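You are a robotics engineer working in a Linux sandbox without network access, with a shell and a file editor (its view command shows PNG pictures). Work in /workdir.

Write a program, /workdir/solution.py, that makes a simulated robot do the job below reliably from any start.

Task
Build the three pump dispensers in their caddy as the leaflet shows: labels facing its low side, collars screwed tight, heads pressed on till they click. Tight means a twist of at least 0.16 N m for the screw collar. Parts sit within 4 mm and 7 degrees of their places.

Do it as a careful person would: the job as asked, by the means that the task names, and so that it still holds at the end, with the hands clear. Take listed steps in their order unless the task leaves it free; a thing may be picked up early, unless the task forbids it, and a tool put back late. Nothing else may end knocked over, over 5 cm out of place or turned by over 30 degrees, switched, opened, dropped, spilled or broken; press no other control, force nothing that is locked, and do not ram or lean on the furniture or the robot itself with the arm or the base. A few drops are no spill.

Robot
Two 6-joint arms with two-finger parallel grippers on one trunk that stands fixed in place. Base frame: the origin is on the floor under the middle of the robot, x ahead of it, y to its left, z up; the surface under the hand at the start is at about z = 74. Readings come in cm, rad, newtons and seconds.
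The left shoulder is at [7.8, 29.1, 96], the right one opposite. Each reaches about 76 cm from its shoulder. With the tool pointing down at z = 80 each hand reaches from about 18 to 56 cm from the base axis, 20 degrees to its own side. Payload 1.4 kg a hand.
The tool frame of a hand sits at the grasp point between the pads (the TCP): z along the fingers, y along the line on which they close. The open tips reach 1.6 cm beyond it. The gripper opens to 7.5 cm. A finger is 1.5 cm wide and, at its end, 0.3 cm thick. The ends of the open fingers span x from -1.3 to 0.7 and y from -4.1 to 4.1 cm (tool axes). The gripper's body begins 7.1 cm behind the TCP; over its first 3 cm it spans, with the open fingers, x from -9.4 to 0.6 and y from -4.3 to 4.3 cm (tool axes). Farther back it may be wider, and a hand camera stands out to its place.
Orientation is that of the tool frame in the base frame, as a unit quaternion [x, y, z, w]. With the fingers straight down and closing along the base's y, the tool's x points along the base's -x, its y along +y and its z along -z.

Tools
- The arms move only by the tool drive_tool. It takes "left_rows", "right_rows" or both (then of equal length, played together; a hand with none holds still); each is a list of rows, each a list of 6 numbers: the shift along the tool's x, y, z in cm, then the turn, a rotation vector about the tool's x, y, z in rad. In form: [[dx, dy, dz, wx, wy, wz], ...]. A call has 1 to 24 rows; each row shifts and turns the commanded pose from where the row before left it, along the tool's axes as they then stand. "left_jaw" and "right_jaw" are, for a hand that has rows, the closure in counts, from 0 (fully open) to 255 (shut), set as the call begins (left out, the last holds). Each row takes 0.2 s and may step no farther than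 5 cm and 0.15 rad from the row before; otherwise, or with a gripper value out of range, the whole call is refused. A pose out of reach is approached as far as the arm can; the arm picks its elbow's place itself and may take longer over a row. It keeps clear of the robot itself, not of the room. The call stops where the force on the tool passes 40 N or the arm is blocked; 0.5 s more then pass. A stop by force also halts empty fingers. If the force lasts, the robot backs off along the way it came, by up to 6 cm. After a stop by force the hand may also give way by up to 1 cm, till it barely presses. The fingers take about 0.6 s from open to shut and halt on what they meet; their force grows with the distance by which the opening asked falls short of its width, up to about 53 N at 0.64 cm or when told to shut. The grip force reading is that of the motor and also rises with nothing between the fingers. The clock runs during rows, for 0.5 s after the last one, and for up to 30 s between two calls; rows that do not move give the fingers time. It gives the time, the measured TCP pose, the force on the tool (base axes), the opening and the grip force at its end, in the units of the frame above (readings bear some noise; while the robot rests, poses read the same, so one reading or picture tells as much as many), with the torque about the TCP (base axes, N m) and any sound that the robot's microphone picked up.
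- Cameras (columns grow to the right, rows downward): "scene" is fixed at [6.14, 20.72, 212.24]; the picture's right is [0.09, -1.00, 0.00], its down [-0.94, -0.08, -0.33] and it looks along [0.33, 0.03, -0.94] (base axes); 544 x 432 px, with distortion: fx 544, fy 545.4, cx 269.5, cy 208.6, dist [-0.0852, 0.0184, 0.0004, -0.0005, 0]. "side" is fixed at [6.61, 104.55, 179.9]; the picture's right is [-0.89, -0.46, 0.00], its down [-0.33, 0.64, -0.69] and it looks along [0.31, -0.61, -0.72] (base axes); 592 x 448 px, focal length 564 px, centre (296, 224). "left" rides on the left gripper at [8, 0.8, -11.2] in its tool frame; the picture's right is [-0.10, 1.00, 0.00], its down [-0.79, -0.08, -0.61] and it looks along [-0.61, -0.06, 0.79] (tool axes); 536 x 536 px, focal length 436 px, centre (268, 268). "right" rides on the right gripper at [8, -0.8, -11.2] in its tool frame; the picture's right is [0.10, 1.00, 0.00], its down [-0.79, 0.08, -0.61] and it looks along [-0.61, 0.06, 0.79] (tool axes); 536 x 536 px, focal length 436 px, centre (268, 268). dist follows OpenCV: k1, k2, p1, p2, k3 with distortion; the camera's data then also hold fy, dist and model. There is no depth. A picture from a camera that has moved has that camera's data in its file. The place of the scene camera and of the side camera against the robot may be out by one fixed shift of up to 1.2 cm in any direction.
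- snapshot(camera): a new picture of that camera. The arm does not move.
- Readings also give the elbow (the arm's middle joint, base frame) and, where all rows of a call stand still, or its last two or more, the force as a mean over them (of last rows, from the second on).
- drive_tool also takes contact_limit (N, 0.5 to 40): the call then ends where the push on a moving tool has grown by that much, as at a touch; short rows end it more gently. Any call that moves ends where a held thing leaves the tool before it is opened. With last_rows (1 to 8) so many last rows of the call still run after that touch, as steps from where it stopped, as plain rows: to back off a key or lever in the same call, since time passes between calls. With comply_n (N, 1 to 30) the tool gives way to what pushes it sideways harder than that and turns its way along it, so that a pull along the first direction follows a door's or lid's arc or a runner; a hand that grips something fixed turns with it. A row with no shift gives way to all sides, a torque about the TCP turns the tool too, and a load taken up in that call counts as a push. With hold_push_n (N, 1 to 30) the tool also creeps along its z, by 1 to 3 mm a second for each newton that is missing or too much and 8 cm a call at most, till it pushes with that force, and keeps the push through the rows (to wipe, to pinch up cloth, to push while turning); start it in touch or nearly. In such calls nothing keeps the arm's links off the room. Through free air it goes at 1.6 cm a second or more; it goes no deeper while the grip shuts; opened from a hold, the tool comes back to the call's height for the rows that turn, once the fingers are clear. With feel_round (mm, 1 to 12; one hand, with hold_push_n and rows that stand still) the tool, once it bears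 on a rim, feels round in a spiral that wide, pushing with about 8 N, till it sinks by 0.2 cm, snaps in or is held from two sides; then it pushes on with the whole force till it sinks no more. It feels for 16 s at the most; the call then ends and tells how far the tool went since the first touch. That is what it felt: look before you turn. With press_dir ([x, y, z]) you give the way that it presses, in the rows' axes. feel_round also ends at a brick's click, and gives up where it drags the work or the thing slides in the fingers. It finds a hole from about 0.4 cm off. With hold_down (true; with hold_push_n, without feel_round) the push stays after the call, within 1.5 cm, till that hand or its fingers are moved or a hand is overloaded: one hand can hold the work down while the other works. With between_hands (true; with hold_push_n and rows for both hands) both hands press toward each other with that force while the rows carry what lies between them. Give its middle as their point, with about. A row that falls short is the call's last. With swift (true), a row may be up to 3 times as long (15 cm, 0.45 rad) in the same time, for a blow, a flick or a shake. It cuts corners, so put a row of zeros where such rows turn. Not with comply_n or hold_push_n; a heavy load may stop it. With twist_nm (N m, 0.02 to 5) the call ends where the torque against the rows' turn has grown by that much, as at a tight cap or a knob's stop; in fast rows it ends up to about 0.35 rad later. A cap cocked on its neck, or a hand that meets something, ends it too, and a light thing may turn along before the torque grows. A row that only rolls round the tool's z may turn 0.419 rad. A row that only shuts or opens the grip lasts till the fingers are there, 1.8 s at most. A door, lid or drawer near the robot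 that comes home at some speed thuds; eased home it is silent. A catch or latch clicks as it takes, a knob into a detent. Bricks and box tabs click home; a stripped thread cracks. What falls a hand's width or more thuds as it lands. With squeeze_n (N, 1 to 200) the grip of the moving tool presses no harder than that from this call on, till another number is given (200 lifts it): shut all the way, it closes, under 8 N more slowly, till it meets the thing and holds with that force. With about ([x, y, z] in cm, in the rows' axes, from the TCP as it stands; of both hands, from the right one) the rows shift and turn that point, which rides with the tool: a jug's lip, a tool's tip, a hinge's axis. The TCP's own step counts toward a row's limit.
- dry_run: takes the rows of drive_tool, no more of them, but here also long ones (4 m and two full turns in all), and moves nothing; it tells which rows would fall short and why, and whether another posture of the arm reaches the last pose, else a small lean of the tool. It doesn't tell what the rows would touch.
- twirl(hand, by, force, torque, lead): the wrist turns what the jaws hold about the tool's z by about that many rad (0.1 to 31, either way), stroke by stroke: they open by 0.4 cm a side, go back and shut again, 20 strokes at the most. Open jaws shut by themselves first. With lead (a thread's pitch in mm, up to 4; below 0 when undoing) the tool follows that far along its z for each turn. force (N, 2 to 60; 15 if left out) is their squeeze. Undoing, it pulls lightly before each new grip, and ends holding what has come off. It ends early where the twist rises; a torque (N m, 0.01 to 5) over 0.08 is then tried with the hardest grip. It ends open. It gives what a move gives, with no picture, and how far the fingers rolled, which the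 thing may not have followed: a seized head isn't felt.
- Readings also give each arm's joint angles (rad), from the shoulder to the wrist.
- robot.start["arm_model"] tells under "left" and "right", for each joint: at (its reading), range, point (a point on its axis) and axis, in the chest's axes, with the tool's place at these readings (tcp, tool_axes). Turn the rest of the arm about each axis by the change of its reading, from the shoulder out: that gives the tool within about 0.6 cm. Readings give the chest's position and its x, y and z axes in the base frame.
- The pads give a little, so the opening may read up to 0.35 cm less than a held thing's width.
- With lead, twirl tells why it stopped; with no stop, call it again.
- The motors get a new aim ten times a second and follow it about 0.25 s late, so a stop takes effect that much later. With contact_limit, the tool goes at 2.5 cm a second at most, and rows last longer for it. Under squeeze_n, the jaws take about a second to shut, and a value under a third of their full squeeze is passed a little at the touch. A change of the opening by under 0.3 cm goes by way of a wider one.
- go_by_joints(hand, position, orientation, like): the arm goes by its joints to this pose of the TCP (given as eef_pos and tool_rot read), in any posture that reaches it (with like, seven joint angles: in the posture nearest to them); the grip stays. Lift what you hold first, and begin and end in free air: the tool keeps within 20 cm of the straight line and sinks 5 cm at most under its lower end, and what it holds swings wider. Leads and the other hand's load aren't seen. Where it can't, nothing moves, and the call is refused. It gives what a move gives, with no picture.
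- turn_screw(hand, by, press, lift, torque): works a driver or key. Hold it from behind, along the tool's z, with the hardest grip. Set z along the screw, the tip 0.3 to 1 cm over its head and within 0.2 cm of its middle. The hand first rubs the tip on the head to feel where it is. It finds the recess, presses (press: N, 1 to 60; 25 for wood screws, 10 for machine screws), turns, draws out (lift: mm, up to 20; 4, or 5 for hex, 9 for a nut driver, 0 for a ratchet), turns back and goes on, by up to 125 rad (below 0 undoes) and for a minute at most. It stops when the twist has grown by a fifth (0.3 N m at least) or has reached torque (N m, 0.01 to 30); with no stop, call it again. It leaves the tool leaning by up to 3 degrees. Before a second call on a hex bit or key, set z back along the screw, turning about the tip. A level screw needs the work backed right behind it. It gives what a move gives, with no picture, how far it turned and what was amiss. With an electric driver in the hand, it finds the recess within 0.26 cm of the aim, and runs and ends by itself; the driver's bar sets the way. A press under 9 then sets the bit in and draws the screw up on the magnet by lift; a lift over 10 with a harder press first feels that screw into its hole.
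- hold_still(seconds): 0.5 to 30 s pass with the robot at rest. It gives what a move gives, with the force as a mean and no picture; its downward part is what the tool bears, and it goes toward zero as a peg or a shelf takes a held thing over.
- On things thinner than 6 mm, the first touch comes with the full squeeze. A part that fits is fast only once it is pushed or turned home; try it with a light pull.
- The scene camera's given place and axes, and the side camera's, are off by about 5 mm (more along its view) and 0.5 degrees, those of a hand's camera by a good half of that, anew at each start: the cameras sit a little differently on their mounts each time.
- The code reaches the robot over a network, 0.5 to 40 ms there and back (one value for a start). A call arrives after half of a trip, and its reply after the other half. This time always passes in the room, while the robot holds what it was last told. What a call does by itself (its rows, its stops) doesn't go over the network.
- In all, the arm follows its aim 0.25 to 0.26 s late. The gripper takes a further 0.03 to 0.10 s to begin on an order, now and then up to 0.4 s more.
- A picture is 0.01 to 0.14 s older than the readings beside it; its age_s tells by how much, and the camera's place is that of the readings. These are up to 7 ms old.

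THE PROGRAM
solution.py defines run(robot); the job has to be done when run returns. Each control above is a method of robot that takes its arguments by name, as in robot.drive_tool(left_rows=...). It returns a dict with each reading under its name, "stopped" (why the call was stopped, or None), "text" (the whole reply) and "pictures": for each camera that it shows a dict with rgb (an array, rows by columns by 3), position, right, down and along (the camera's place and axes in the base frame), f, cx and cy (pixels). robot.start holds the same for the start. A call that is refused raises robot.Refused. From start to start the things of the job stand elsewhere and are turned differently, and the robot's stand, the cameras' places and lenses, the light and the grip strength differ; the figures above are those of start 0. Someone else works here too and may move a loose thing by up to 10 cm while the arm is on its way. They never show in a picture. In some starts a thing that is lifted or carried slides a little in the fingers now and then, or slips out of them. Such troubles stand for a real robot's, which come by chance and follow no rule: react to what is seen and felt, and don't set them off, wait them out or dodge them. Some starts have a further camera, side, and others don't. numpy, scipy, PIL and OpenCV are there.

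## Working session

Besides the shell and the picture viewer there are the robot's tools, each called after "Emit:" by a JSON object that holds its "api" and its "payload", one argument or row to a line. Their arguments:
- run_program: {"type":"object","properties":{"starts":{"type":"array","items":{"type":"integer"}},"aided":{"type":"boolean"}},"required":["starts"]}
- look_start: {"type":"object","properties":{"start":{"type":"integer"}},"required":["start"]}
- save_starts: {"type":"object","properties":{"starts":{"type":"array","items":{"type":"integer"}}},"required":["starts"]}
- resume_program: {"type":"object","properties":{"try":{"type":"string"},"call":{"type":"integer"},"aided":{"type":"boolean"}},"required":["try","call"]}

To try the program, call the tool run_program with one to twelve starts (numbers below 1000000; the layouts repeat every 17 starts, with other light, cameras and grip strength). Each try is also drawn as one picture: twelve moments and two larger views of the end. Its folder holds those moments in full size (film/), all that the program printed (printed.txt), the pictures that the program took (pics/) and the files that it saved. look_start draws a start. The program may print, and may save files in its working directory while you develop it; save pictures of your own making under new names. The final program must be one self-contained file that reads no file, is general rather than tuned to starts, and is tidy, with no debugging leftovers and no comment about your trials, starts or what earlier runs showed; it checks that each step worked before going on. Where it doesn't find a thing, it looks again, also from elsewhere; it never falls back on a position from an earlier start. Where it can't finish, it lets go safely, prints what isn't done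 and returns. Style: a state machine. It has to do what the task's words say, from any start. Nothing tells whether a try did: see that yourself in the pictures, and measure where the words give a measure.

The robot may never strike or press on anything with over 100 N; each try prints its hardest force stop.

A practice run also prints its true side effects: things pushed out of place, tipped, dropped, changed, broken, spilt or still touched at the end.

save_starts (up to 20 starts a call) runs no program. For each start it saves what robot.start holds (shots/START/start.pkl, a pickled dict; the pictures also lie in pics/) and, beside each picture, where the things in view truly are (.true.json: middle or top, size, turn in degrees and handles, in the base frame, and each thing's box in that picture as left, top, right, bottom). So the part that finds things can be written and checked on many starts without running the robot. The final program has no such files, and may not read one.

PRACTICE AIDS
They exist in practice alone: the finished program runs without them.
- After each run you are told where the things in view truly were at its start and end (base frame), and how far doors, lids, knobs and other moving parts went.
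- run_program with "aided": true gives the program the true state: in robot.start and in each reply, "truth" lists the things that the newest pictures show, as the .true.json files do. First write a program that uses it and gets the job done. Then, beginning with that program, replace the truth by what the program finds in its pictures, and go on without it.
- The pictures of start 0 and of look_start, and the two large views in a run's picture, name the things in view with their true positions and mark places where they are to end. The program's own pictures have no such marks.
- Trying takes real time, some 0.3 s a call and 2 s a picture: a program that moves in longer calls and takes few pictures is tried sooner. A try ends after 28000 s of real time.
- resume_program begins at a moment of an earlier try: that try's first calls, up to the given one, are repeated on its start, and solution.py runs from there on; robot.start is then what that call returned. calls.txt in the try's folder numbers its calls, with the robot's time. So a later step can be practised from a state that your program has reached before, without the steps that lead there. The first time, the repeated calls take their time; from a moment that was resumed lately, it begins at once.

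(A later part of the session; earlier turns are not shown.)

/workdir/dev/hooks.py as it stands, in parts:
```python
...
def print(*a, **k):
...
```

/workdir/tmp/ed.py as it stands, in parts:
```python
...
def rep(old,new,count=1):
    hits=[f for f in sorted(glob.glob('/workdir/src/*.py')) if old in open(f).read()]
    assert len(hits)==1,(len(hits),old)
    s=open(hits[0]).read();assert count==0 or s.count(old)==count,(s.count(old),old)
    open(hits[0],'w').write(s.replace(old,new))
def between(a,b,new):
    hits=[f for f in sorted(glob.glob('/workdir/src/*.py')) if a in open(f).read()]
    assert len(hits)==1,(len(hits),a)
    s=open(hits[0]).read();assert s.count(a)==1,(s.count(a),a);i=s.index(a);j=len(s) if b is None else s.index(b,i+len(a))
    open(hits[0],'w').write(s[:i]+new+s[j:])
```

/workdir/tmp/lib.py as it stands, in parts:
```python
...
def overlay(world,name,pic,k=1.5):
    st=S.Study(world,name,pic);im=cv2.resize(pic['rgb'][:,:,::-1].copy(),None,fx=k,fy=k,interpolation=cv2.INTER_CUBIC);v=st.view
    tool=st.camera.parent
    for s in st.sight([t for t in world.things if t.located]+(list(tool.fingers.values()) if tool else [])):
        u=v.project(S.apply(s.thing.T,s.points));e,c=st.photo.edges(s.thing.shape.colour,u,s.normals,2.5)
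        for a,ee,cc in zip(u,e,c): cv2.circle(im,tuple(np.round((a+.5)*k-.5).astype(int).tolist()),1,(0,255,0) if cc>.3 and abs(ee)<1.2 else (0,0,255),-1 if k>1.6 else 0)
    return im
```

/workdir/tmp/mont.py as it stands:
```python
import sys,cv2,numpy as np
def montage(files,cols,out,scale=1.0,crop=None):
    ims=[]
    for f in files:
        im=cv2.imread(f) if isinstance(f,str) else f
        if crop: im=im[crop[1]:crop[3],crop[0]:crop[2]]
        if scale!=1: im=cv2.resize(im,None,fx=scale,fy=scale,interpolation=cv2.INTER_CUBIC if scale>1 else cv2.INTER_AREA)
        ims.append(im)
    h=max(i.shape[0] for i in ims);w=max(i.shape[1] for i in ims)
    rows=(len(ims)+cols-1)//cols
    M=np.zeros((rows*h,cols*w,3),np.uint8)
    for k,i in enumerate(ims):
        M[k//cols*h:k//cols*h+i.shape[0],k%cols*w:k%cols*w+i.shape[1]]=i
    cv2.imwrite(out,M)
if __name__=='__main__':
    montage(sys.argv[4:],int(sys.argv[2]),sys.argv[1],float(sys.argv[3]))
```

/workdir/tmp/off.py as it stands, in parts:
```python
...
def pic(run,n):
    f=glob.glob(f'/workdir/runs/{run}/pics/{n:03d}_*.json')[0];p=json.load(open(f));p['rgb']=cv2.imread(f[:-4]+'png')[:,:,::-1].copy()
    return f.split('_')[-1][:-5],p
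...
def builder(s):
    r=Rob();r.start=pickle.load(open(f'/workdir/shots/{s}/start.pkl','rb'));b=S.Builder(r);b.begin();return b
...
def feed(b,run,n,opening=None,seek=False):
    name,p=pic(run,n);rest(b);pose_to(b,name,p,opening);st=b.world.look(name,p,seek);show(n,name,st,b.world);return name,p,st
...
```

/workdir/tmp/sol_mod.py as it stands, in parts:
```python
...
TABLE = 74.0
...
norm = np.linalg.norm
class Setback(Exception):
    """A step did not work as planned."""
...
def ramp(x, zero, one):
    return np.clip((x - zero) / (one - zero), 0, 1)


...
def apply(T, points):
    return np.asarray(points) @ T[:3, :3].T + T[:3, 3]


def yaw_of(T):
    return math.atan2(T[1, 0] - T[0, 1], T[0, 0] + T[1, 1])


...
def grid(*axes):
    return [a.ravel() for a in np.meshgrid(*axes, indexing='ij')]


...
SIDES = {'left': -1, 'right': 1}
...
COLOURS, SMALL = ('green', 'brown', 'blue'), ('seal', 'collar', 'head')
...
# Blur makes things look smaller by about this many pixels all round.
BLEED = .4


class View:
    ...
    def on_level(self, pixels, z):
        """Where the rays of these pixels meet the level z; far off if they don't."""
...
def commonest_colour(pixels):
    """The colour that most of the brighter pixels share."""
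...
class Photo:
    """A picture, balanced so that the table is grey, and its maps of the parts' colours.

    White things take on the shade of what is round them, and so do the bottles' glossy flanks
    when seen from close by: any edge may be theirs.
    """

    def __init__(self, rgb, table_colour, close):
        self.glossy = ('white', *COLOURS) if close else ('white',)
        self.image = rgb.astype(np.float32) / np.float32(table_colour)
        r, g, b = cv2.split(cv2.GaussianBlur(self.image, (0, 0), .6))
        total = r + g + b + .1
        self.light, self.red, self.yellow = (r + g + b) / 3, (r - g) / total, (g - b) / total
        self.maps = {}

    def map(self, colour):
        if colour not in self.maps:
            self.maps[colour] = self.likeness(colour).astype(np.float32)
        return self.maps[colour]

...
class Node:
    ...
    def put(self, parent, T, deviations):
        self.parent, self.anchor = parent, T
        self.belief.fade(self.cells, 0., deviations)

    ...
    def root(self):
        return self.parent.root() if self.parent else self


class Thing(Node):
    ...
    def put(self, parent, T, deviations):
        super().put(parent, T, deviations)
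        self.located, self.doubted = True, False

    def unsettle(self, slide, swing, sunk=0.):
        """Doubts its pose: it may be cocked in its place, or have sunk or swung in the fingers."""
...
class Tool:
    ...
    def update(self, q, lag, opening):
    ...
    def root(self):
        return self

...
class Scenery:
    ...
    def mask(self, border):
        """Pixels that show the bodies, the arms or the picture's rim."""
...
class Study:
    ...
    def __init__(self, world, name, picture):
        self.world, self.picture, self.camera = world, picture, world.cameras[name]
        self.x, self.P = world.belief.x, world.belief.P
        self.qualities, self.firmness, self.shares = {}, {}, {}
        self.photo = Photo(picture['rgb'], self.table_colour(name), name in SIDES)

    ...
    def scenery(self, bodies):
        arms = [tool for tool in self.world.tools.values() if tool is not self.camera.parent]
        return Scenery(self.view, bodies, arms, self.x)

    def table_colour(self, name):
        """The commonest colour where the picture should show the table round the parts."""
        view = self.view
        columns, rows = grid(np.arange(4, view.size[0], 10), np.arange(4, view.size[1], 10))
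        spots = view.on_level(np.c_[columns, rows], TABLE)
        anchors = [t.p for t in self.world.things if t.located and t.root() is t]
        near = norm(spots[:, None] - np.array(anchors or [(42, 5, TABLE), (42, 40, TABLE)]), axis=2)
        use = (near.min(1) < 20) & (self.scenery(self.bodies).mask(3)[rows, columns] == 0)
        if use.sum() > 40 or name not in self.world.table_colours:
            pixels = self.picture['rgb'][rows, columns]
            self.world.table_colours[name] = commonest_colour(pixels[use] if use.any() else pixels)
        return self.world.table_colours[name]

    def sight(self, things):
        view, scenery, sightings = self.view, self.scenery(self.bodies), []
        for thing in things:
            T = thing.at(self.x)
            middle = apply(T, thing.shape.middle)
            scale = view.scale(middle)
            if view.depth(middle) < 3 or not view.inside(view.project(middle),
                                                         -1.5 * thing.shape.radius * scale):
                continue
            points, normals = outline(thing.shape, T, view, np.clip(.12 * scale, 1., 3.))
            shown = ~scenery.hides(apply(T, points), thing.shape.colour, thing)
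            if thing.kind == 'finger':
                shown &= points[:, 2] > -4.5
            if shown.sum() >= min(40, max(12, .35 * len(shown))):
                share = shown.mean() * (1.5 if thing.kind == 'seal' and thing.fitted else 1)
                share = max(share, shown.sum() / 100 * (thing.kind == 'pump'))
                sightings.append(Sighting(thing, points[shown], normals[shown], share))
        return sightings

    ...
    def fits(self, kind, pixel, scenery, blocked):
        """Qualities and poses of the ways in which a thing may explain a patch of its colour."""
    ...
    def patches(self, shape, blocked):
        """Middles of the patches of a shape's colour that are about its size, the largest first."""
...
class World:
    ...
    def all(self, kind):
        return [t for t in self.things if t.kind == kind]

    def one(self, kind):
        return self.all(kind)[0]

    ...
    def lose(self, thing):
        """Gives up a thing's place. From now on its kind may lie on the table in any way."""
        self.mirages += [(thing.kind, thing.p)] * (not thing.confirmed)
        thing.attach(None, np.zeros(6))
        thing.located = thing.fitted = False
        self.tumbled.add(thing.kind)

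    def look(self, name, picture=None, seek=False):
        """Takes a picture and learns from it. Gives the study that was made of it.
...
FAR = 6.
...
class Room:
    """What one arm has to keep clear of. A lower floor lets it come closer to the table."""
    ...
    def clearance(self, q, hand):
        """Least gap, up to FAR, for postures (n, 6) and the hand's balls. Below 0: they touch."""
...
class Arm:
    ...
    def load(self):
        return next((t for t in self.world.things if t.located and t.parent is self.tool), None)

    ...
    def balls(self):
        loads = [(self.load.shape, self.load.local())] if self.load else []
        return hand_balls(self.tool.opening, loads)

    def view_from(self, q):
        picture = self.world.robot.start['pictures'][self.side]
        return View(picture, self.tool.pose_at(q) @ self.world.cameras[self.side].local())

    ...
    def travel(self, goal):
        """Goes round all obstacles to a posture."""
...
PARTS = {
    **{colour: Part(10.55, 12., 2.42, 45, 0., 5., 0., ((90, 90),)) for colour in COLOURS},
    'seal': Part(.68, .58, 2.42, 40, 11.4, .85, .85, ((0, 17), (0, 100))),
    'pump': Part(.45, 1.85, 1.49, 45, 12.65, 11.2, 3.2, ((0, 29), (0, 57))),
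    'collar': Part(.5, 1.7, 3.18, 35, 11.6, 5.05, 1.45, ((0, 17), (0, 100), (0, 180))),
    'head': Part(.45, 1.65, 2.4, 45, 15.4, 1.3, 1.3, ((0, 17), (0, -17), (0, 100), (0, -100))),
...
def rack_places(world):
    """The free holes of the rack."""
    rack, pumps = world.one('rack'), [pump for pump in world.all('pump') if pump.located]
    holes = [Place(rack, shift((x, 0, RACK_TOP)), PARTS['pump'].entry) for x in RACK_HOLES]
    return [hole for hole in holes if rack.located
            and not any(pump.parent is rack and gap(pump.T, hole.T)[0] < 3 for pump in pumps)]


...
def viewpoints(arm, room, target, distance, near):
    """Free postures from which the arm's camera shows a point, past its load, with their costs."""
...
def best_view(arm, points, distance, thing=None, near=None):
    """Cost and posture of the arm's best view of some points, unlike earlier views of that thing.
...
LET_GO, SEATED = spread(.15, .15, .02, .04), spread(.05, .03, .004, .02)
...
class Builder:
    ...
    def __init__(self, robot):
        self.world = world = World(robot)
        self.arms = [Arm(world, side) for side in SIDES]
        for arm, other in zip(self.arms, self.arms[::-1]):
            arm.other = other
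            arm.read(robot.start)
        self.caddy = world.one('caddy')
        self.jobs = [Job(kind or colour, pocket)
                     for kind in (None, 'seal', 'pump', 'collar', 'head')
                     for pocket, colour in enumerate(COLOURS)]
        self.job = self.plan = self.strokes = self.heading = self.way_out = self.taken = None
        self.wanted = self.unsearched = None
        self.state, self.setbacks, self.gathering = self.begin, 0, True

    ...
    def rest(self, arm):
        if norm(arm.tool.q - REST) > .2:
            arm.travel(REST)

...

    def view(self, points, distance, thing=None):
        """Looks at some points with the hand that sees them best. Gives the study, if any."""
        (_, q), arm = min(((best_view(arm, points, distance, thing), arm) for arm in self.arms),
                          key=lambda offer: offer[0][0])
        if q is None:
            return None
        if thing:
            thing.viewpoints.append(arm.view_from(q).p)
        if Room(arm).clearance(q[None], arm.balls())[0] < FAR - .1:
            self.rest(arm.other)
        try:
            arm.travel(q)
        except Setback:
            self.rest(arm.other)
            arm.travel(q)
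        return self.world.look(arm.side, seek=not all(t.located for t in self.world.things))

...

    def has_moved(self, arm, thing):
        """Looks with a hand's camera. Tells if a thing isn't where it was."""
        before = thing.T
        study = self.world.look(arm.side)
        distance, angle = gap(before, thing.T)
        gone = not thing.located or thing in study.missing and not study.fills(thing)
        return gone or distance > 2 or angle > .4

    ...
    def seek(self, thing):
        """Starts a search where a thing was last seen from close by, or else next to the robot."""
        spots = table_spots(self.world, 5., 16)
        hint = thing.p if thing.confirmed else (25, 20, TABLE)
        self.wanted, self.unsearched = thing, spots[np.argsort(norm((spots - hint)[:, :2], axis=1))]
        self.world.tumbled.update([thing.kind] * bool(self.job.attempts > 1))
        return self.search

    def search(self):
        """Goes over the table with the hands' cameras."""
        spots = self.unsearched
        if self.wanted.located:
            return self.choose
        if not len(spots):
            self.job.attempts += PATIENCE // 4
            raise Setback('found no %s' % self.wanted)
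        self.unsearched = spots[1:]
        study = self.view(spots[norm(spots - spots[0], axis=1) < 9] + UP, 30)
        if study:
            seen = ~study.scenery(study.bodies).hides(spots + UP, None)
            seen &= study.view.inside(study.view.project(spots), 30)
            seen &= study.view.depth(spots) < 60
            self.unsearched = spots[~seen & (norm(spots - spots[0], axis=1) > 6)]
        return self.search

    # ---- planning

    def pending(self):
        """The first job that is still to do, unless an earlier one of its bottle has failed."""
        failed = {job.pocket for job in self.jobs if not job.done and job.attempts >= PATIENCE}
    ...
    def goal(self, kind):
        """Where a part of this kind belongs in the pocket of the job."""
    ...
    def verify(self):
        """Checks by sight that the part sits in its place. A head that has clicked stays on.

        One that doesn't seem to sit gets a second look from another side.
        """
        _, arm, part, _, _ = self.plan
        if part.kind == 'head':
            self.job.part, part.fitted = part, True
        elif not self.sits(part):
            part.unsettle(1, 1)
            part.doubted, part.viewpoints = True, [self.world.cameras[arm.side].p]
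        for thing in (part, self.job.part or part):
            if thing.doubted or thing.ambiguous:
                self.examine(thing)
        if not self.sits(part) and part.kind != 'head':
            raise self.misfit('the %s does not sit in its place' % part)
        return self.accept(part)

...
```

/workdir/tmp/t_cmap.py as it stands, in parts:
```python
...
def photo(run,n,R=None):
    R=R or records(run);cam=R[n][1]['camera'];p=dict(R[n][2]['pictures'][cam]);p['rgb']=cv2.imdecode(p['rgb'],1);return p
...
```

View /workdir/tmp/m.png

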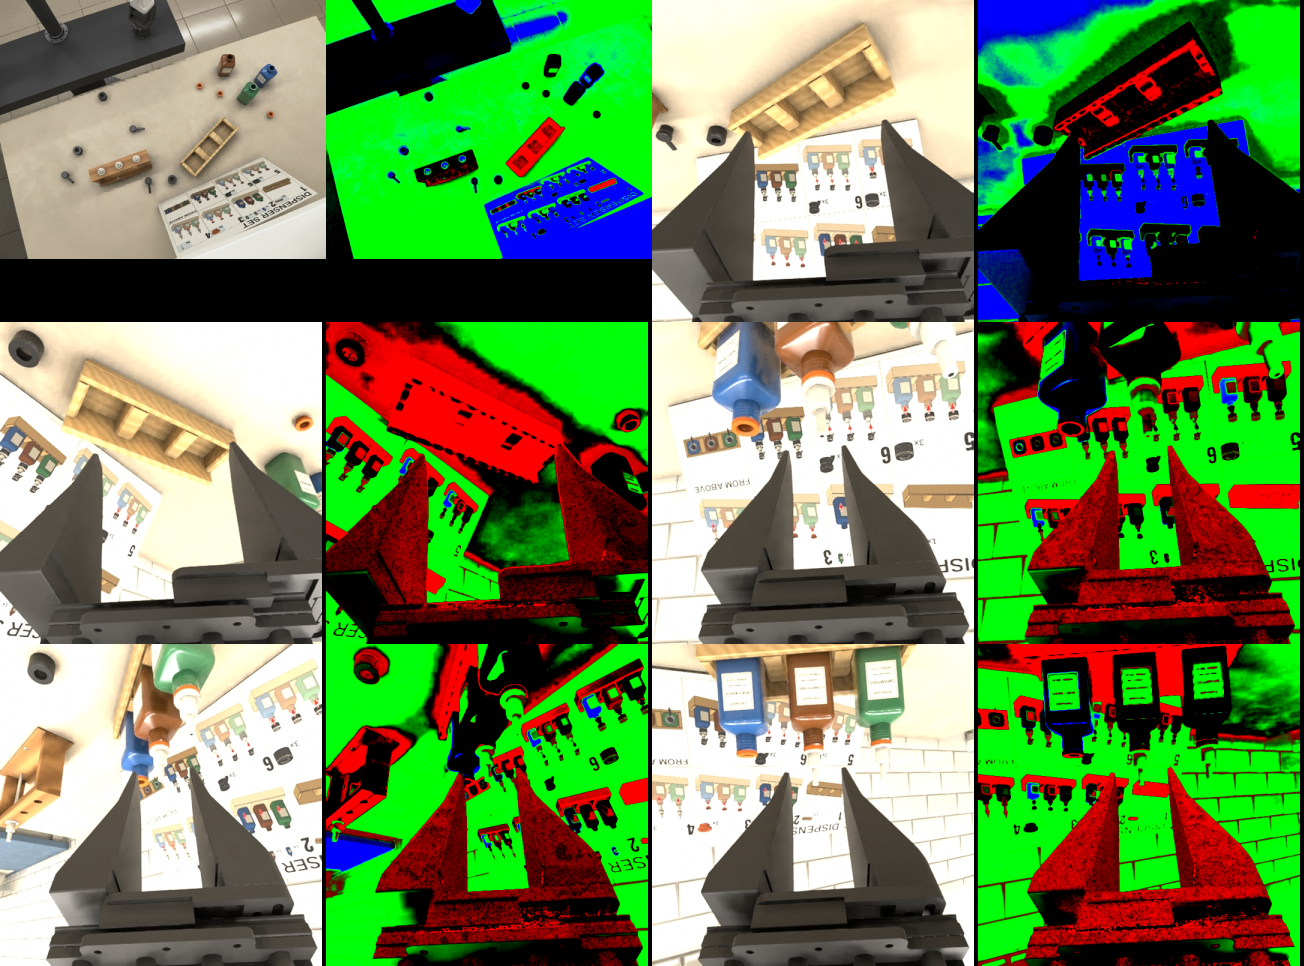

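```bash
cd /workdir/tmp; export OMP_NUM_THREADS=1 OPENBLAS_NUM_THREADS=1; cat ed.py lib.py | head -50; cat > t202.py <<'E'
from off import *
from mont import montage
import sys
b=builder(202);run='029_start202';w=b.world;ims=[]
for n in (7,8,12,14,17,19,22,24,27,29,31,33):
    try: pic(run,n)
    except Exception: continue
    name,p,st=feed(b,run,n,seek=True)
    if name=='left': ph=st.photo; ims+=[overlay(w,name,p,1),(np.dstack([ph.map('white'),ph.map('table'),ph.map('wood')])*255).astype(np.uint8)]
montage(ims[:12],4,'m.png',.6)
E
python t202.py
```

```text
import glob
def rep(old,new,count=1):
    hits=[f for f in sorted(glob.glob('/workdir/src/*.py')) if old in open(f).read()]
    assert len(hits)==1,(len(hits),old)
    s=open(hits[0]).read();assert count==0 or s.count(old)==count,(s.count(old),old)
    open(hits[0],'w').write(s.replace(old,new))
def between(a,b,new):
    hits=[f for f in sorted(glob.glob('/workdir/src/*.py')) if a in open(f).read()]
    assert len(hits)==1,(len(hits),a)
    s=open(hits[0]).read();assert s.count(a)==1,(s.count(a),a);i=s.index(a);j=len(s) if b is None else s.index(b,i+len(a))
    open(hits[0],'w').write(s[:i]+new+s[j:])
import sys,glob,types,pickle,json,cv2,numpy as np,math,time
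sys.path[:0]=['/workdir/tmp']
np.set_printoptions(precision=2,suppress=True,linewidth=200)
def module():
    src=''.join(open(f).read() for f in sorted(glob.glob('/workdir/src/p*.py')))
    open('/workdir/tmp/sol_mod.py','w').write(src)
    import sol_mod;return sol_mod
S=module()
KIND={'neck seal':'seal','screw collar':'collar','pump head':'head','caddy':'caddy','pump':'pump',**{c+' bottle':c for c in('green','brown','blue')}}
def true_poses(T):
    out=[]
    for t in T:
        if t['name'] not in KIND: continue
        k=KIND[t['name']];yaw=math.radians(t['yaw']);sh=S.SHAPES[k];p=np.array(t['centre'],float)-S.turn(2,yaw)@(0,-1.55 if k=='head' else 0,0)
        p[2]-={'seal':.64,'pump':-3.6,'caddy':3.1,'collar':1.1,'head':1.1}.get(k,6.1);out.append((k,p,yaw))
    return out
def compare(world,T):
    o=[];TP=true_poses(T)
    for t in world.things:
        if t.kind in('rack','leaflet'):
            o.append('%s %s'%(t.kind,'%.0f,%.0f,%.0f'%(*t.p[:2],math.degrees(S.yaw_of(t.T))) if t.located else '--'));continue
        if not t.located:o.append(t.kind+' --');continue
        k,p,yaw=min([a for a in TP if a[0]==t.kind],key=lambda a:np.linalg.norm(a[1]-t.p))
        o.append('%s%s %.1f%s'%(t.kind[:4],'?'*int(t.doubted),np.linalg.norm(p-t.p),'/%.0f'%math.degrees(S.wrap(S.yaw_of(t.T)-yaw,t.shape.period)) if t.shape.period else ''))
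    return ' | '.join(o)
def overlay(world,name,pic,k=1.5):
    st=S.Study(world,name,pic);im=cv2.resize(pic['rgb'][:,:,::-1].copy(),None,fx=k,fy=k,interpolation=cv2.INTER_CUBIC);v=st.view
    tool=st.camera.parent
    for s in st.sight([t for t in world.things if t.located]+(list(tool.fingers.values()) if tool else [])):
        u=v.project(S.apply(s.thing.T,s.points));e,c=st.photo.edges(s.thing.shape.colour,u,s.normals,2.5)
        for a,ee,cc in zip(u,e,c): cv2.circle(im,tuple(np.round((a+.5)*k-.5).astype(int).tolist()),1,(0,255,0) if cc>.3 and abs(ee)<1.2 else (0,0,255),-1 if k>1.6 else 0)
    return im
7 scene [195. 183. 158.] gre0.94/1.00 blu0.74/0.91 sea0.62/1.00 sea0.59/1.00 sea0.76/1.00 cad0.71/1.00 bro0.76/1.00 rac0.78/1.00 col1.00/1.00 col0.94/1.00 col1.00/1.00 hea0.76/1.00 hea0.97/1.00 hea0.98/1.00 pum0.87/0.39 pum1.00/0.43 pum1.00/0.47 caddyvotes 0.0
8 side [208. 188. 162.] gre0.88/1.00 blu0.90/0.89 sea0.93/1.00 sea0.87/1.00 sea0.60/1.00 cad0.93/0.96 bro0.79/1.00 rac0.90/0.95 col1.00/1.00 col1.00/1.00 col1.00/1.00 hea0.98/1.00 hea0.96/0.71 hea1.00/1.00 pum0.58/0.64 pum0.76/0.63 caddyvotes 0.0
12 left [255. 254. 215.] cad-1.00/0.97 rac-1.00/0.11 col1.00/0.78 hea0.97/1.00 MISScaddy caddyvotes 0.0
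14 left [255. 255. 254.] gre0.87/0.50 sea0.62/1.00 cad-1.00/0.97 col1.00/0.89 MISScaddy caddyvotes 0.0
17 left [255. 255. 232.] col1.00/0.90 hea-1.00/0.42 caddyvotes 0.0
19 left [255. 255. 235.]  caddyvotes 0.0
22 left [255. 255. 254.] col0.98/1.00 caddyvotes 0.0
24 left [255. 255. 252.] rac1.00/0.22 col1.00/1.00 col0.89/1.00 hea0.98/1.00 pum0.89/0.58 caddyvotes 0.0
27 left [255. 255. 229.] bro0.87/0.24 caddyvotes 0.0
29 left [255. 255. 233.] rac1.00/0.68 col1.00/0.65 col-1.00/0.36 hea0.92/1.00 pum0.71/1.76 pum0.79/1.82 pum0.77/1.37 caddyvotes 0.0
```

```bash
cd /workdir; cp -r src src_v30; cd tmp; export OMP_NUM_THREADS=1 OPENBLAS_NUM_THREADS=1; python - <<'E'
from ed import *
rep('''BLEED = .4
''','''BLEED = .4
CLIPPED = 253
''')
rep('''    when seen from close by: any edge may be theirs.
    """

    def __init__(self, rgb, table_colour, close):
        self.glossy = ('white', *COLOURS) if close else ('white',)
        self.image = rgb.astype(np.float32) / np.float32(table_colour)
''','''    when seen from close by: any edge may be theirs. In a picture that is burnt out by too much
    light, the clipped channels are made up from the others.
    """

    def __init__(self, rgb, table_colour, burnt, close):
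        self.glossy, self.burnt = ('white', *COLOURS) if close else ('white',), burnt
        self.image = rgb.astype(np.float32) / np.float32(table_colour)
        for k in (1, 0) if burnt else ():
            least = self.image[..., k + 1] * (rgb[..., k] >= CLIPPED)
            self.image[..., k] = np.maximum(self.image[..., k], least)
''')
rep("Photo(picture['rgb'], self.table_colour(name), name in SIDES)","Photo(picture['rgb'], *self.table_colour(name), name in SIDES)")
between('''        """The commonest colour where the picture should show the table''','''    def sight(self''','''        """The commonest colour where the table should show, and whether most of that is clipped."""
        view, colours = self.view, self.world.table_colours
        columns, rows = grid(np.arange(4, view.size[0], 10), np.arange(4, view.size[1], 10))
        spots = view.on_level(np.c_[columns, rows], TABLE)
        anchors = [t.p for t in self.world.things if t.located and t.root() is t]
        near = norm(spots[:, None] - np.array(anchors or [(42, 5, TABLE), (42, 40, TABLE)]), axis=2)
        bare = (near.min(1) < 20) & (self.scenery(self.bodies).mask(3)[rows, columns] == 0)
        pixels = self.picture['rgb'][rows, columns]
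        clipped = pixels.max(1) >= CLIPPED
        use = bare & ~clipped
        if use.sum() > 40 or name not in colours:
            colours[name] = commonest_colour(pixels[use] if use.any() else pixels)
        return colours[name], clipped[bare if bare.sum() > 40 else slice(None)].mean() > .5

''')
E
python t202.py
```

```text
7 scene [195. 183. 158.] gre0.94/1.00 blu0.74/0.91 sea0.62/1.00 sea0.59/1.00 sea0.76/1.00 cad0.71/1.00 bro0.76/1.00 rac0.78/1.00 col1.00/1.00 col0.94/1.00 col1.00/1.00 hea0.76/1.00 hea0.97/1.00 hea0.98/1.00 pum0.87/0.39 pum1.00/0.43 pum1.00/0.47 caddyvotes 0.0
8 side [208. 188. 162.] gre0.88/1.00 blu0.90/0.89 sea0.93/1.00 sea0.87/1.00 sea0.60/1.00 cad0.93/0.96 bro0.79/1.00 rac0.90/0.95 col1.00/1.00 col1.00/1.00 col1.00/1.00 hea0.98/1.00 hea0.96/0.71 hea1.00/1.00 pum0.58/0.64 pum0.76/0.63 caddyvotes 0.0
12 left [240. 215. 180.] cad-1.00/0.97 rac-1.00/0.11 col1.00/0.78 hea0.98/1.00 MISScaddy caddyvotes 0.0
14 left [238. 213. 178.] gre0.87/0.50 sea-1.00/1.00 cad0.47/0.96 col1.00/0.89 MISSseal caddyvotes 0.2
17 left [219. 198. 170.] col0.60/0.92 hea-1.00/0.38 caddyvotes 0.2
19 left [202. 184. 154.]  caddyvotes 0.2
22 left [215. 195. 164.] col-1.00/1.00 MISScollar caddyvotes 0.2
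24 left [223. 202. 172.] rac1.00/0.22 col1.00/1.00 col0.98/1.00 hea0.98/1.00 pum0.94/0.58 caddyvotes 0.2
27 left [239. 217. 183.] bro0.85/0.24 caddyvotes 0.2
29 left [222. 197. 163.] rac0.98/0.68 col1.00/0.65 col-1.00/0.36 hea0.96/1.00 pum0.81/1.75 pum0.89/1.82 pum0.85/1.37 caddyvotes 0.2
```

View /workdir/tmp/m.png

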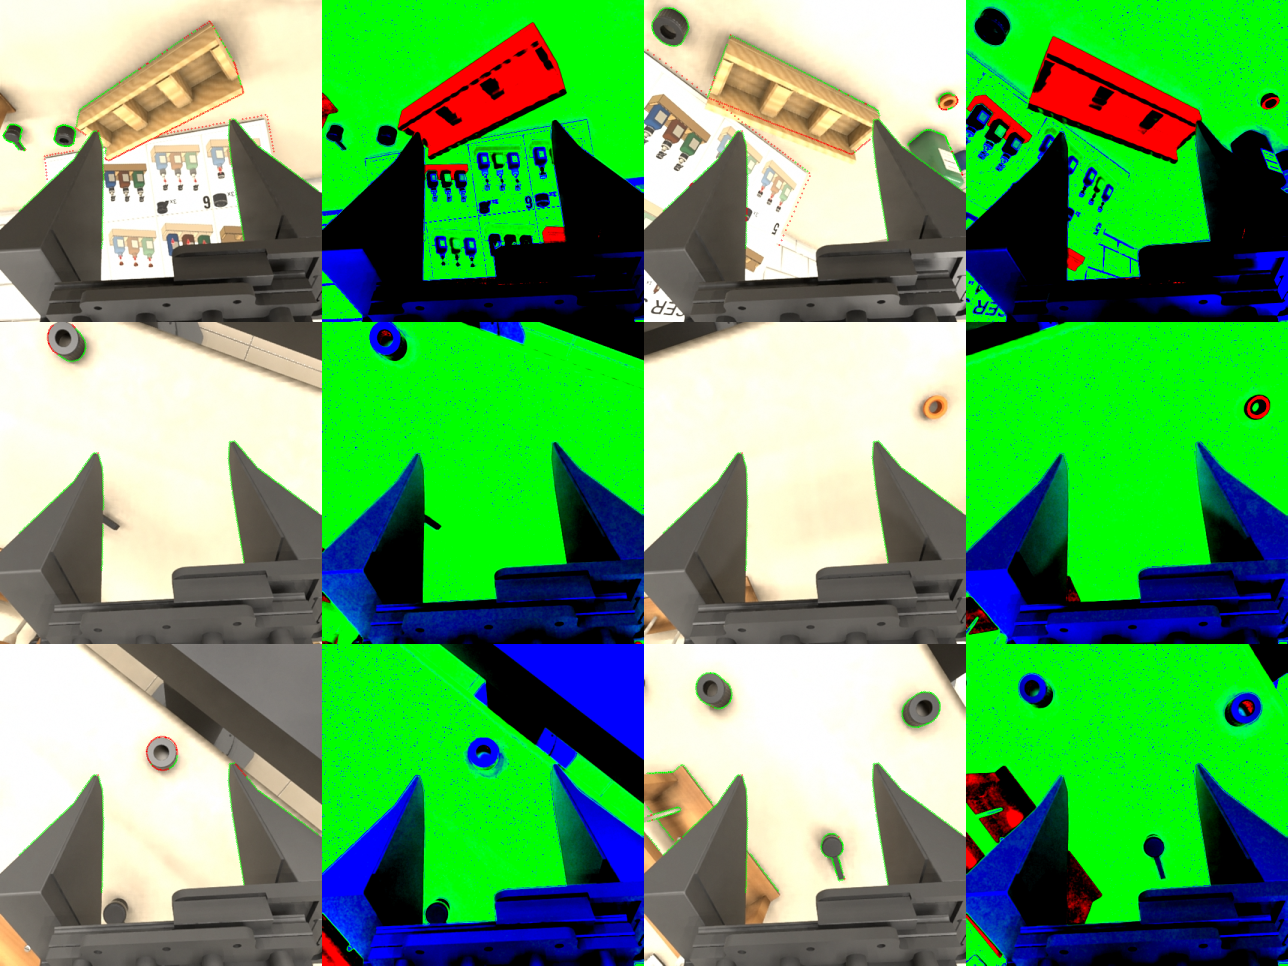

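```bash
cd /workdir/tmp; export OMP_NUM_THREADS=1 OPENBLAS_NUM_THREADS=1; python - <<'E'
from ed import *
rep('''        for k in (1, 0) if burnt else ():
            least = self.image[..., k + 1] * (rgb[..., k] >= CLIPPED)
            self.image[..., k] = np.maximum(self.image[..., k], least)
''','''        if burnt:
            (r, g, b), clipped = np.moveaxis(self.image, 2, 0), np.moveaxis(rgb >= CLIPPED, 2, 0)
            g[:] = np.maximum(g, b * clipped[1])
            r[:] = np.maximum(r, (g + 1.8 * (g - b) * ramp(b / (g + .01), .78, .68)) * clipped[0])
''')
rep('''        clipped = pixels.max(1) >= CLIPPED
        use = bare & ~clipped
        if use.sum() > 40 or name not in colours:
            colours[name] = commonest_colour(pixels[use] if use.any() else pixels)
        return colours[name], clipped[bare if bare.sum() > 40 else slice(None)].mean() > .5
''','''        use = bare & (pixels.max(1) < CLIPPED)
        if use.sum() > 40 or name not in colours:
            colours[name] = commonest_colour(pixels[use] if use.any() else pixels)
        red, _, blue = np.median(pixels[bare] if bare.sum() > 40 else pixels, axis=0)
        burnt = red >= CLIPPED
        return colours[name] * max(1, burnt * blue / colours[name][2]), burnt
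''')
rep('''and whether most of that is clipped."""''','''and whether that is burnt out."""''')
E
cat >> t202.py <<'E'
b=builder(202);w=b.world
T=json.load(open(glob.glob('/workdir/shots/202/pics/*scene*.true.json')[0]));T=T['things'] if isinstance(T,dict) and 'things' in T else T
print([ (t['centre'],t['yaw']) for t in T if t['name']=='caddy'])
for n in (7,8,12,14):
    c=w.one('caddy');print(c.p,math.degrees(S.yaw_of(c.T)))
    name,p,st=feed(b,run,n,seek=True)
    if n>8:
        sc=st.scenery([x for x in st.bodies if x is not c]);bl=sc.mask(1)
        for px in st.patches(c.shape,bl): print(px,[(round(q,2),T[:3,3].round(1),round(math.degrees(S.yaw_of(T)))) for q,T in st.fits('caddy',np.array(px),sc,bl)])
E
python t202.py
```

```text
7 scene [195. 183. 158.] gre0.94/1.00 blu0.74/0.91 sea0.62/1.00 sea0.59/1.00 sea0.76/1.00 cad0.71/1.00 bro0.76/1.00 rac0.78/1.00 col1.00/1.00 col0.94/1.00 col1.00/1.00 hea0.76/1.00 hea0.97/1.00 hea0.98/1.00 pum0.87/0.39 pum1.00/0.43 pum1.00/0.47 caddyvotes 0.0
8 side [208. 188. 162.] gre0.88/1.00 blu0.90/0.89 sea0.93/1.00 sea0.87/1.00 sea0.60/1.00 cad0.93/0.96 bro0.79/1.00 rac0.90/0.95 col1.00/1.00 col1.00/1.00 col1.00/1.00 hea0.98/1.00 hea0.96/0.71 hea1.00/1.00 pum0.58/0.64 pum0.76/0.63 caddyvotes 0.0
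12 left [240. 215. 180.] cad0.38/0.97 rac-1.00/0.11 col1.00/0.78 hea0.98/1.00 caddyvotes 0.0
14 left [237. 213. 178.] gre0.70/0.47 sea0.59/1.00 cad0.36/0.96 col1.00/1.00 caddyvotes 0.0
17 left [222. 202. 172.] col1.00/0.86 hea-1.00/0.37 caddyvotes 0.0
19 left [203. 184. 155.] sea0.62/1.00 caddyvotes 0.0
22 left [215. 195. 164.] col1.00/1.00 caddyvotes 0.0
24 left [225. 204. 172.] rac1.00/0.20 col1.00/1.00 col0.91/1.00 hea0.94/1.00 pum0.91/0.56 caddyvotes 0.0
27 left [236. 213. 181.] sea0.79/0.61 bro0.85/0.23 caddyvotes 0.0
29 left [222. 197. 163.] rac0.98/0.68 col1.00/0.65 col-1.00/0.35 hea0.90/1.00 pum0.80/1.74 pum0.89/1.83 pum0.83/1.38 caddyvotes 0.0
[([53.3, 38.7, 77.1], -64.0)]
[52.76 40.62 74.  ] 116.42674459531733
7 scene [195. 183. 158.] gre0.94/1.00 blu0.74/0.91 sea0.62/1.00 sea0.59/1.00 sea0.76/1.00 cad0.71/1.00 bro0.76/1.00 rac0.78/1.00 col1.00/1.00 col0.94/1.00 col1.00/1.00 hea0.76/1.00 hea0.97/1.00 hea0.98/1.00 pum0.87/0.39 pum1.00/0.43 pum1.00/0.47 caddyvotes 0.0
[52.76 40.61 74.  ] 116.3844205308487
8 side [208. 188. 162.] gre0.88/1.00 blu0.90/0.89 sea0.93/1.00 sea0.87/1.00 sea0.60/1.00 cad0.93/0.96 bro0.79/1.00 rac0.90/0.95 col1.00/1.00 col1.00/1.00 col1.00/1.00 hea0.98/1.00 hea0.96/0.71 hea1.00/1.00 pum0.58/0.64 pum0.76/0.63 caddyvotes 0.0
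[52.91 40.17 74.  ] -63.595274847692124
12 left [240. 215. 180.] cad0.38/0.97 rac-1.00/0.11 col1.00/0.78 hea0.98/1.00 caddyvotes 0.0
(np.float64(276.6971366524572), np.float64(149.08654387517092)) [(np.float64(0.13), array([54.3, 38.7, 74. ]), 120), (np.float64(0.13), array([53.4, 39.4, 74. ]), -62), (np.float64(0.1), array([54.1, 38.7, 74. ]), -61)]
[52.97 40.   74.  ] -63.581065505741996
14 left [237. 213. 178.] gre0.70/0.47 sea0.59/1.00 cad0.36/0.96 col1.00/1.00 caddyvotes 0.0
(np.float64(243.17238466798054), np.float64(168.23460563890117)) [(np.float64(0.11), array([52.9, 41.5, 74. ]), 120), (np.float64(0.06), array([55.7, 34.5, 74. ]), -62), (np.float64(0.18), array([52.4, 41.3, 74. ]), -63)]
```

```bash
cd /workdir/tmp; export OMP_NUM_THREADS=1 OPENBLAS_NUM_THREADS=1; python - <<'E'
from off import *
from mont import montage
b=builder(202);run='029_start202';w=b.world;ims=[]
for n in (7,8,12,14):
    name,p,st=feed(b,run,n,seek=True)
    if n>8: ims+=[overlay(w,name,p,2.2)[60:700,200:1000],cv2.resize((np.dstack([st.photo.map('white'),st.photo.map('table'),st.photo.map('wood')])*255).astype(np.uint8),None,fx=2.2,fy=2.2)[60:700,200:1000]]
cv2.imwrite('m.png',np.vstack([np.hstack(ims[:2]),np.hstack(ims[2:])]))
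E
grep -n "caddy\|CADDY" ../src/p2_shapes.py
```

```text
7 scene [195. 183. 158.] gre0.94/1.00 blu0.74/0.91 sea0.62/1.00 sea0.59/1.00 sea0.76/1.00 cad0.71/1.00 bro0.76/1.00 rac0.78/1.00 col1.00/1.00 col0.94/1.00 col1.00/1.00 hea0.76/1.00 hea0.97/1.00 hea0.98/1.00 pum0.87/0.39 pum1.00/0.43 pum1.00/0.47 caddyvotes 0.0
8 side [208. 188. 162.] gre0.88/1.00 blu0.90/0.89 sea0.93/1.00 sea0.87/1.00 sea0.60/1.00 cad0.93/0.96 bro0.79/1.00 rac0.90/0.95 col1.00/1.00 col1.00/1.00 col1.00/1.00 hea0.98/1.00 hea0.96/0.71 hea1.00/1.00 pum0.58/0.64 pum0.76/0.63 caddyvotes 0.0
12 left [240. 215. 180.] cad0.38/0.97 rac-1.00/0.11 col1.00/0.78 hea0.98/1.00 caddyvotes 0.0
14 left [237. 213. 178.] gre0.70/0.47 sea0.59/1.00 cad0.36/0.96 col1.00/1.00 caddyvotes 0.0
106:CADDY_FLOOR, RACK_TOP, PUMP_TIP = 1.2, 12., -11.2
126:    'caddy': Shape('wood', [box(-11.7, 11.7, -3.53, 2.9, 0, 3.92),
137:FULL_CADDY = Shape('wood', [box(-11.7, 11.7, -3.53, 3.53, 0, 11),
```

View /workdir/tmp/m.png

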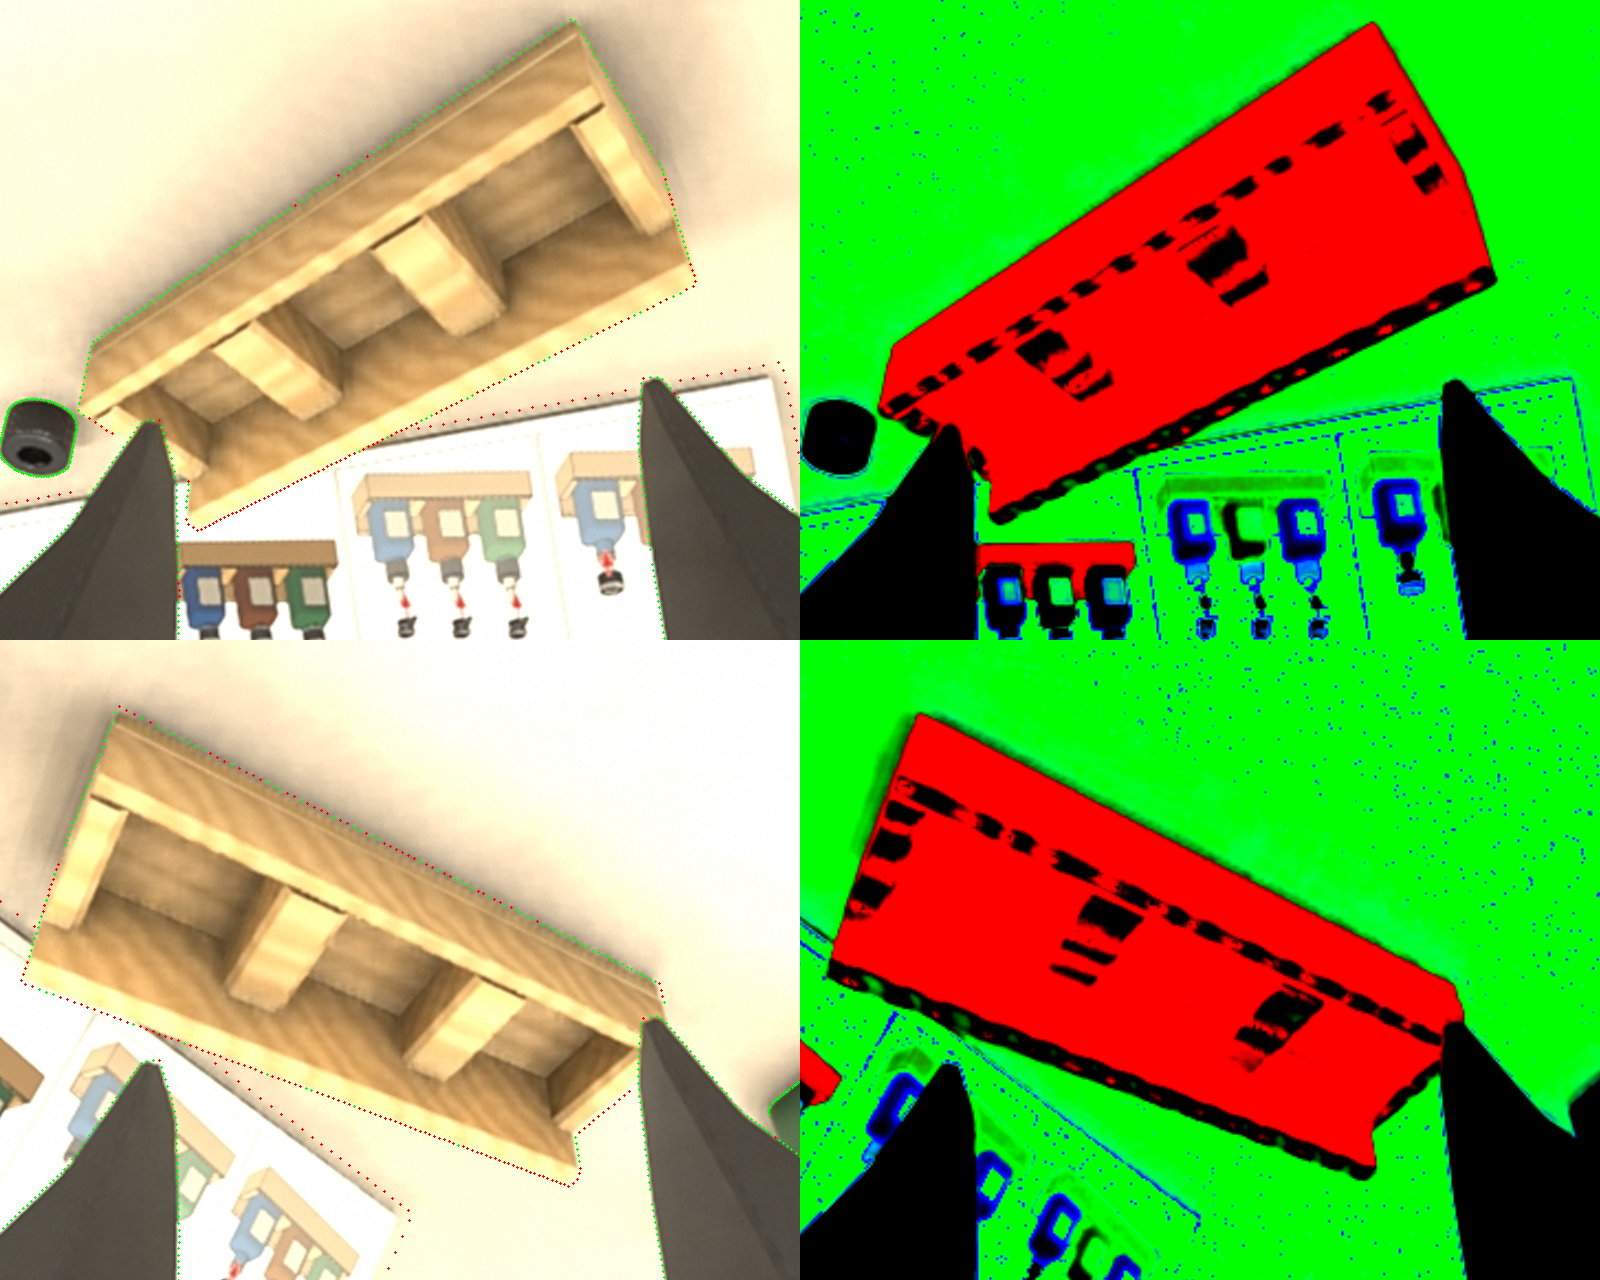

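```bash
cd /workdir/tmp; export OMP_NUM_THREADS=1 OPENBLAS_NUM_THREADS=1; python - <<'E'
from ed import *
rep('''            r[:] = np.maximum(r, (g + 1.8 * (g - b) * ramp(b / (g + .01), .78, .68)) * clipped[0])
''','''            warmth = .55 + 1.25 * ramp(b / (g + .01), .76, .66)
            r[:] = np.maximum(r, (g + warmth * (g - b)) * clipped[0])
''')
between('''    def view(self, points, distance, thing=None):''','''    def has_moved(self''','''    def view(self, points, distance, thing=None, failed=()):
        """Looks at some points with the hand that sees them best. Gives the study, if any.

        A camera counts for less each time that it has failed.
        """
        offers = [(*best_view(arm, points, distance, thing), arm) for arm in self.arms]
        _, q, arm = min(offers, key=lambda offer: offer[0] + 4 * failed.count(offer[2].tool))
        if q is None:
            return None
        if thing:
            thing.viewpoints.append(arm.view_from(q).p)
        if Room(arm).clearance(q[None], arm.balls())[0] < FAR - .1:
            self.rest(arm.other)
        try:
            arm.travel(q)
        except Setback:
            self.rest(arm.other)
            arm.travel(q)
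        return self.world.look(arm.side, seek=not all(t.located for t in self.world.things))

    def glance(self, thing, failed=()):
        points = apply(thing.T, thing.shape.points[::1 + len(thing.shape.points) // 40])
        return self.view(points, 24 + thing.shape.radius, thing, failed)

    def examine(self, thing):
        """Looks at a thing from new sides until it is clear how it stands, or that it's gone.

        What stands in a seat is given up less readily, and a fitted part not at all, save a seal.
        """
        misses, failed, limit = 0, [], 3 if thing.parent else 2
        for _ in range(3 + limit):
            study = self.glance(thing, failed)
            if study and thing in study.clear and not thing.ambiguous:
                return
            if study and thing not in study.clear:
                failed += [study.camera.parent] * (thing in study.missing or study.photo.burnt)
                misses += thing in study.missing
            if misses == limit or not thing.located:
                break
            if misses and thing.parent:
                thing.unsettle(1, 1)
                self.world.let_go = thing
        gone = misses == limit or thing.kind in PARTS and not thing.parent
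        if gone and (thing.kind == 'seal' or not thing.fitted):
            self.world.lose(thing)
        raise Setback('got no clear view of the %s' % thing)

''')
rep('''        self.world.tumbled.update([thing.kind] * bool(self.job.attempts > 1))
        return self.search
''','''        self.world.tumbled.update([thing.kind] * bool(self.job.attempts > 1))
        self.seats = rack_places(self.world) if thing.kind == 'pump' else []
        if thing.kind == self.job.kind and thing.confirmed and not self.job.part:
            self.seats.append(self.goal(thing.kind))
        return self.try_seat

    def try_seat(self):
        """Looks if a lost part stands in the job's place, or in a hole of the rack."""
        if not self.seats:
            return self.search
        part, seat = self.wanted, self.seats.pop()
        part.put(seat.anchor, seat.local, LET_GO)
        part.doubted, part.viewpoints, failed, self.world.let_go = True, [], [], part
        try:
            while len(failed) < 2:
                study = self.glance(part, failed)
                if not part.doubted:
                    return self.choose
                failed.append(study and study.camera.parent)
        finally:
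            if part.doubted:
                self.world.lose(part)
        return self.try_seat
''')
rep("self.wanted = self.unsearched = None","self.wanted = self.unsearched = self.seats = None")
rep('''        for thing in (part, self.job.part or part):
            if thing.doubted or thing.ambiguous:
''','''        for thing in (part, self.job.part if self.job.kind == 'head' else part):
            if thing.doubted or thing.ambiguous:
''')
E
python t202.py | cut -c1-200
```

```text
7 scene [195. 183. 158.] gre0.94/1.00 blu0.74/0.91 sea0.62/1.00 sea0.59/1.00 sea0.76/1.00 cad0.71/1.00 bro0.76/1.00 rac0.78/1.00 col1.00/1.00 col0.94/1.00 col1.00/1.00 hea0.76/1.00 hea0.97/1.00 hea0.9
8 side [208. 188. 162.] gre0.88/1.00 blu0.90/0.89 sea0.93/1.00 sea0.87/1.00 sea0.60/1.00 cad0.93/0.96 bro0.79/1.00 rac0.90/0.95 col1.00/1.00 col1.00/1.00 col1.00/1.00 hea0.98/1.00 hea0.96/0.71 hea1.00
12 left [240. 215. 180.] cad0.92/0.97 rac-1.00/0.11 col1.00/0.78 hea0.99/1.00 caddyvotes 2.2
14 left [238. 213. 178.] gre0.67/0.48 sea0.61/1.00 cad0.66/0.96 col1.00/1.00 caddyvotes 3.6
17 left [222. 202. 172.] col1.00/0.86 hea-1.00/0.36 caddyvotes 3.6
19 left [203. 184. 155.] sea0.65/1.00 caddyvotes 3.6
22 left [215. 195. 164.] col1.00/1.00 caddyvotes 3.6
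24 left [225. 204. 172.] rac1.00/0.21 col1.00/1.00 col0.91/1.00 hea0.94/1.00 pum0.91/0.57 caddyvotes 3.6
27 left [236. 213. 181.] sea0.80/0.60 bro0.85/0.23 caddyvotes 3.6
29 left [220. 196. 161.] rac0.98/0.69 col1.00/0.65 col-1.00/0.35 hea0.90/0.99 pum0.81/1.75 pum0.88/1.83 pum0.80/1.38 caddyvotes 3.6
[([53.3, 38.7, 77.1], -64.0)]
[52.76 40.62 74.  ] 116.42674459531733
7 scene [195. 183. 158.] gre0.94/1.00 blu0.74/0.91 sea0.62/1.00 sea0.59/1.00 sea0.76/1.00 cad0.71/1.00 bro0.76/1.00 rac0.78/1.00 col1.00/1.00 col0.94/1.00 col1.00/1.00 hea0.76/1.00 hea0.97/1.00 hea0.9
[52.76 40.61 74.  ] 116.3844205308487
8 side [208. 188. 162.] gre0.88/1.00 blu0.90/0.89 sea0.93/1.00 sea0.87/1.00 sea0.60/1.00 cad0.93/0.96 bro0.79/1.00 rac0.90/0.95 col1.00/1.00 col1.00/1.00 col1.00/1.00 hea0.98/1.00 hea0.96/0.71 hea1.00
[52.91 40.17 74.  ] -63.595274847692124
12 left [240. 215. 180.] cad0.92/0.97 rac-1.00/0.11 col1.00/0.78 hea0.99/1.00 caddyvotes 2.2
(np.float64(277.3469200662882), np.float64(151.33990338845598)) [(np.float64(0.7), array([53. , 39.9, 74. ]), -63), (np.float64(0.06), array([54.9, 38.8, 74. ]), 122), (np.float64(0.23), array([53.1, 
[52.97 40.   74.  ] -63.56385123541214
14 left [238. 213. 178.] gre0.67/0.48 sea0.61/1.00 cad0.66/0.96 col1.00/1.00 caddyvotes 3.6
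(np.float64(244.02226161660928), np.float64(170.6515869498517)) [(np.float64(0.44), array([53.1, 39.7, 74. ]), -63), (np.float64(0.06), array([54. , 41.9, 74. ]), 121), (np.float64(0.22), array([53.2,
```

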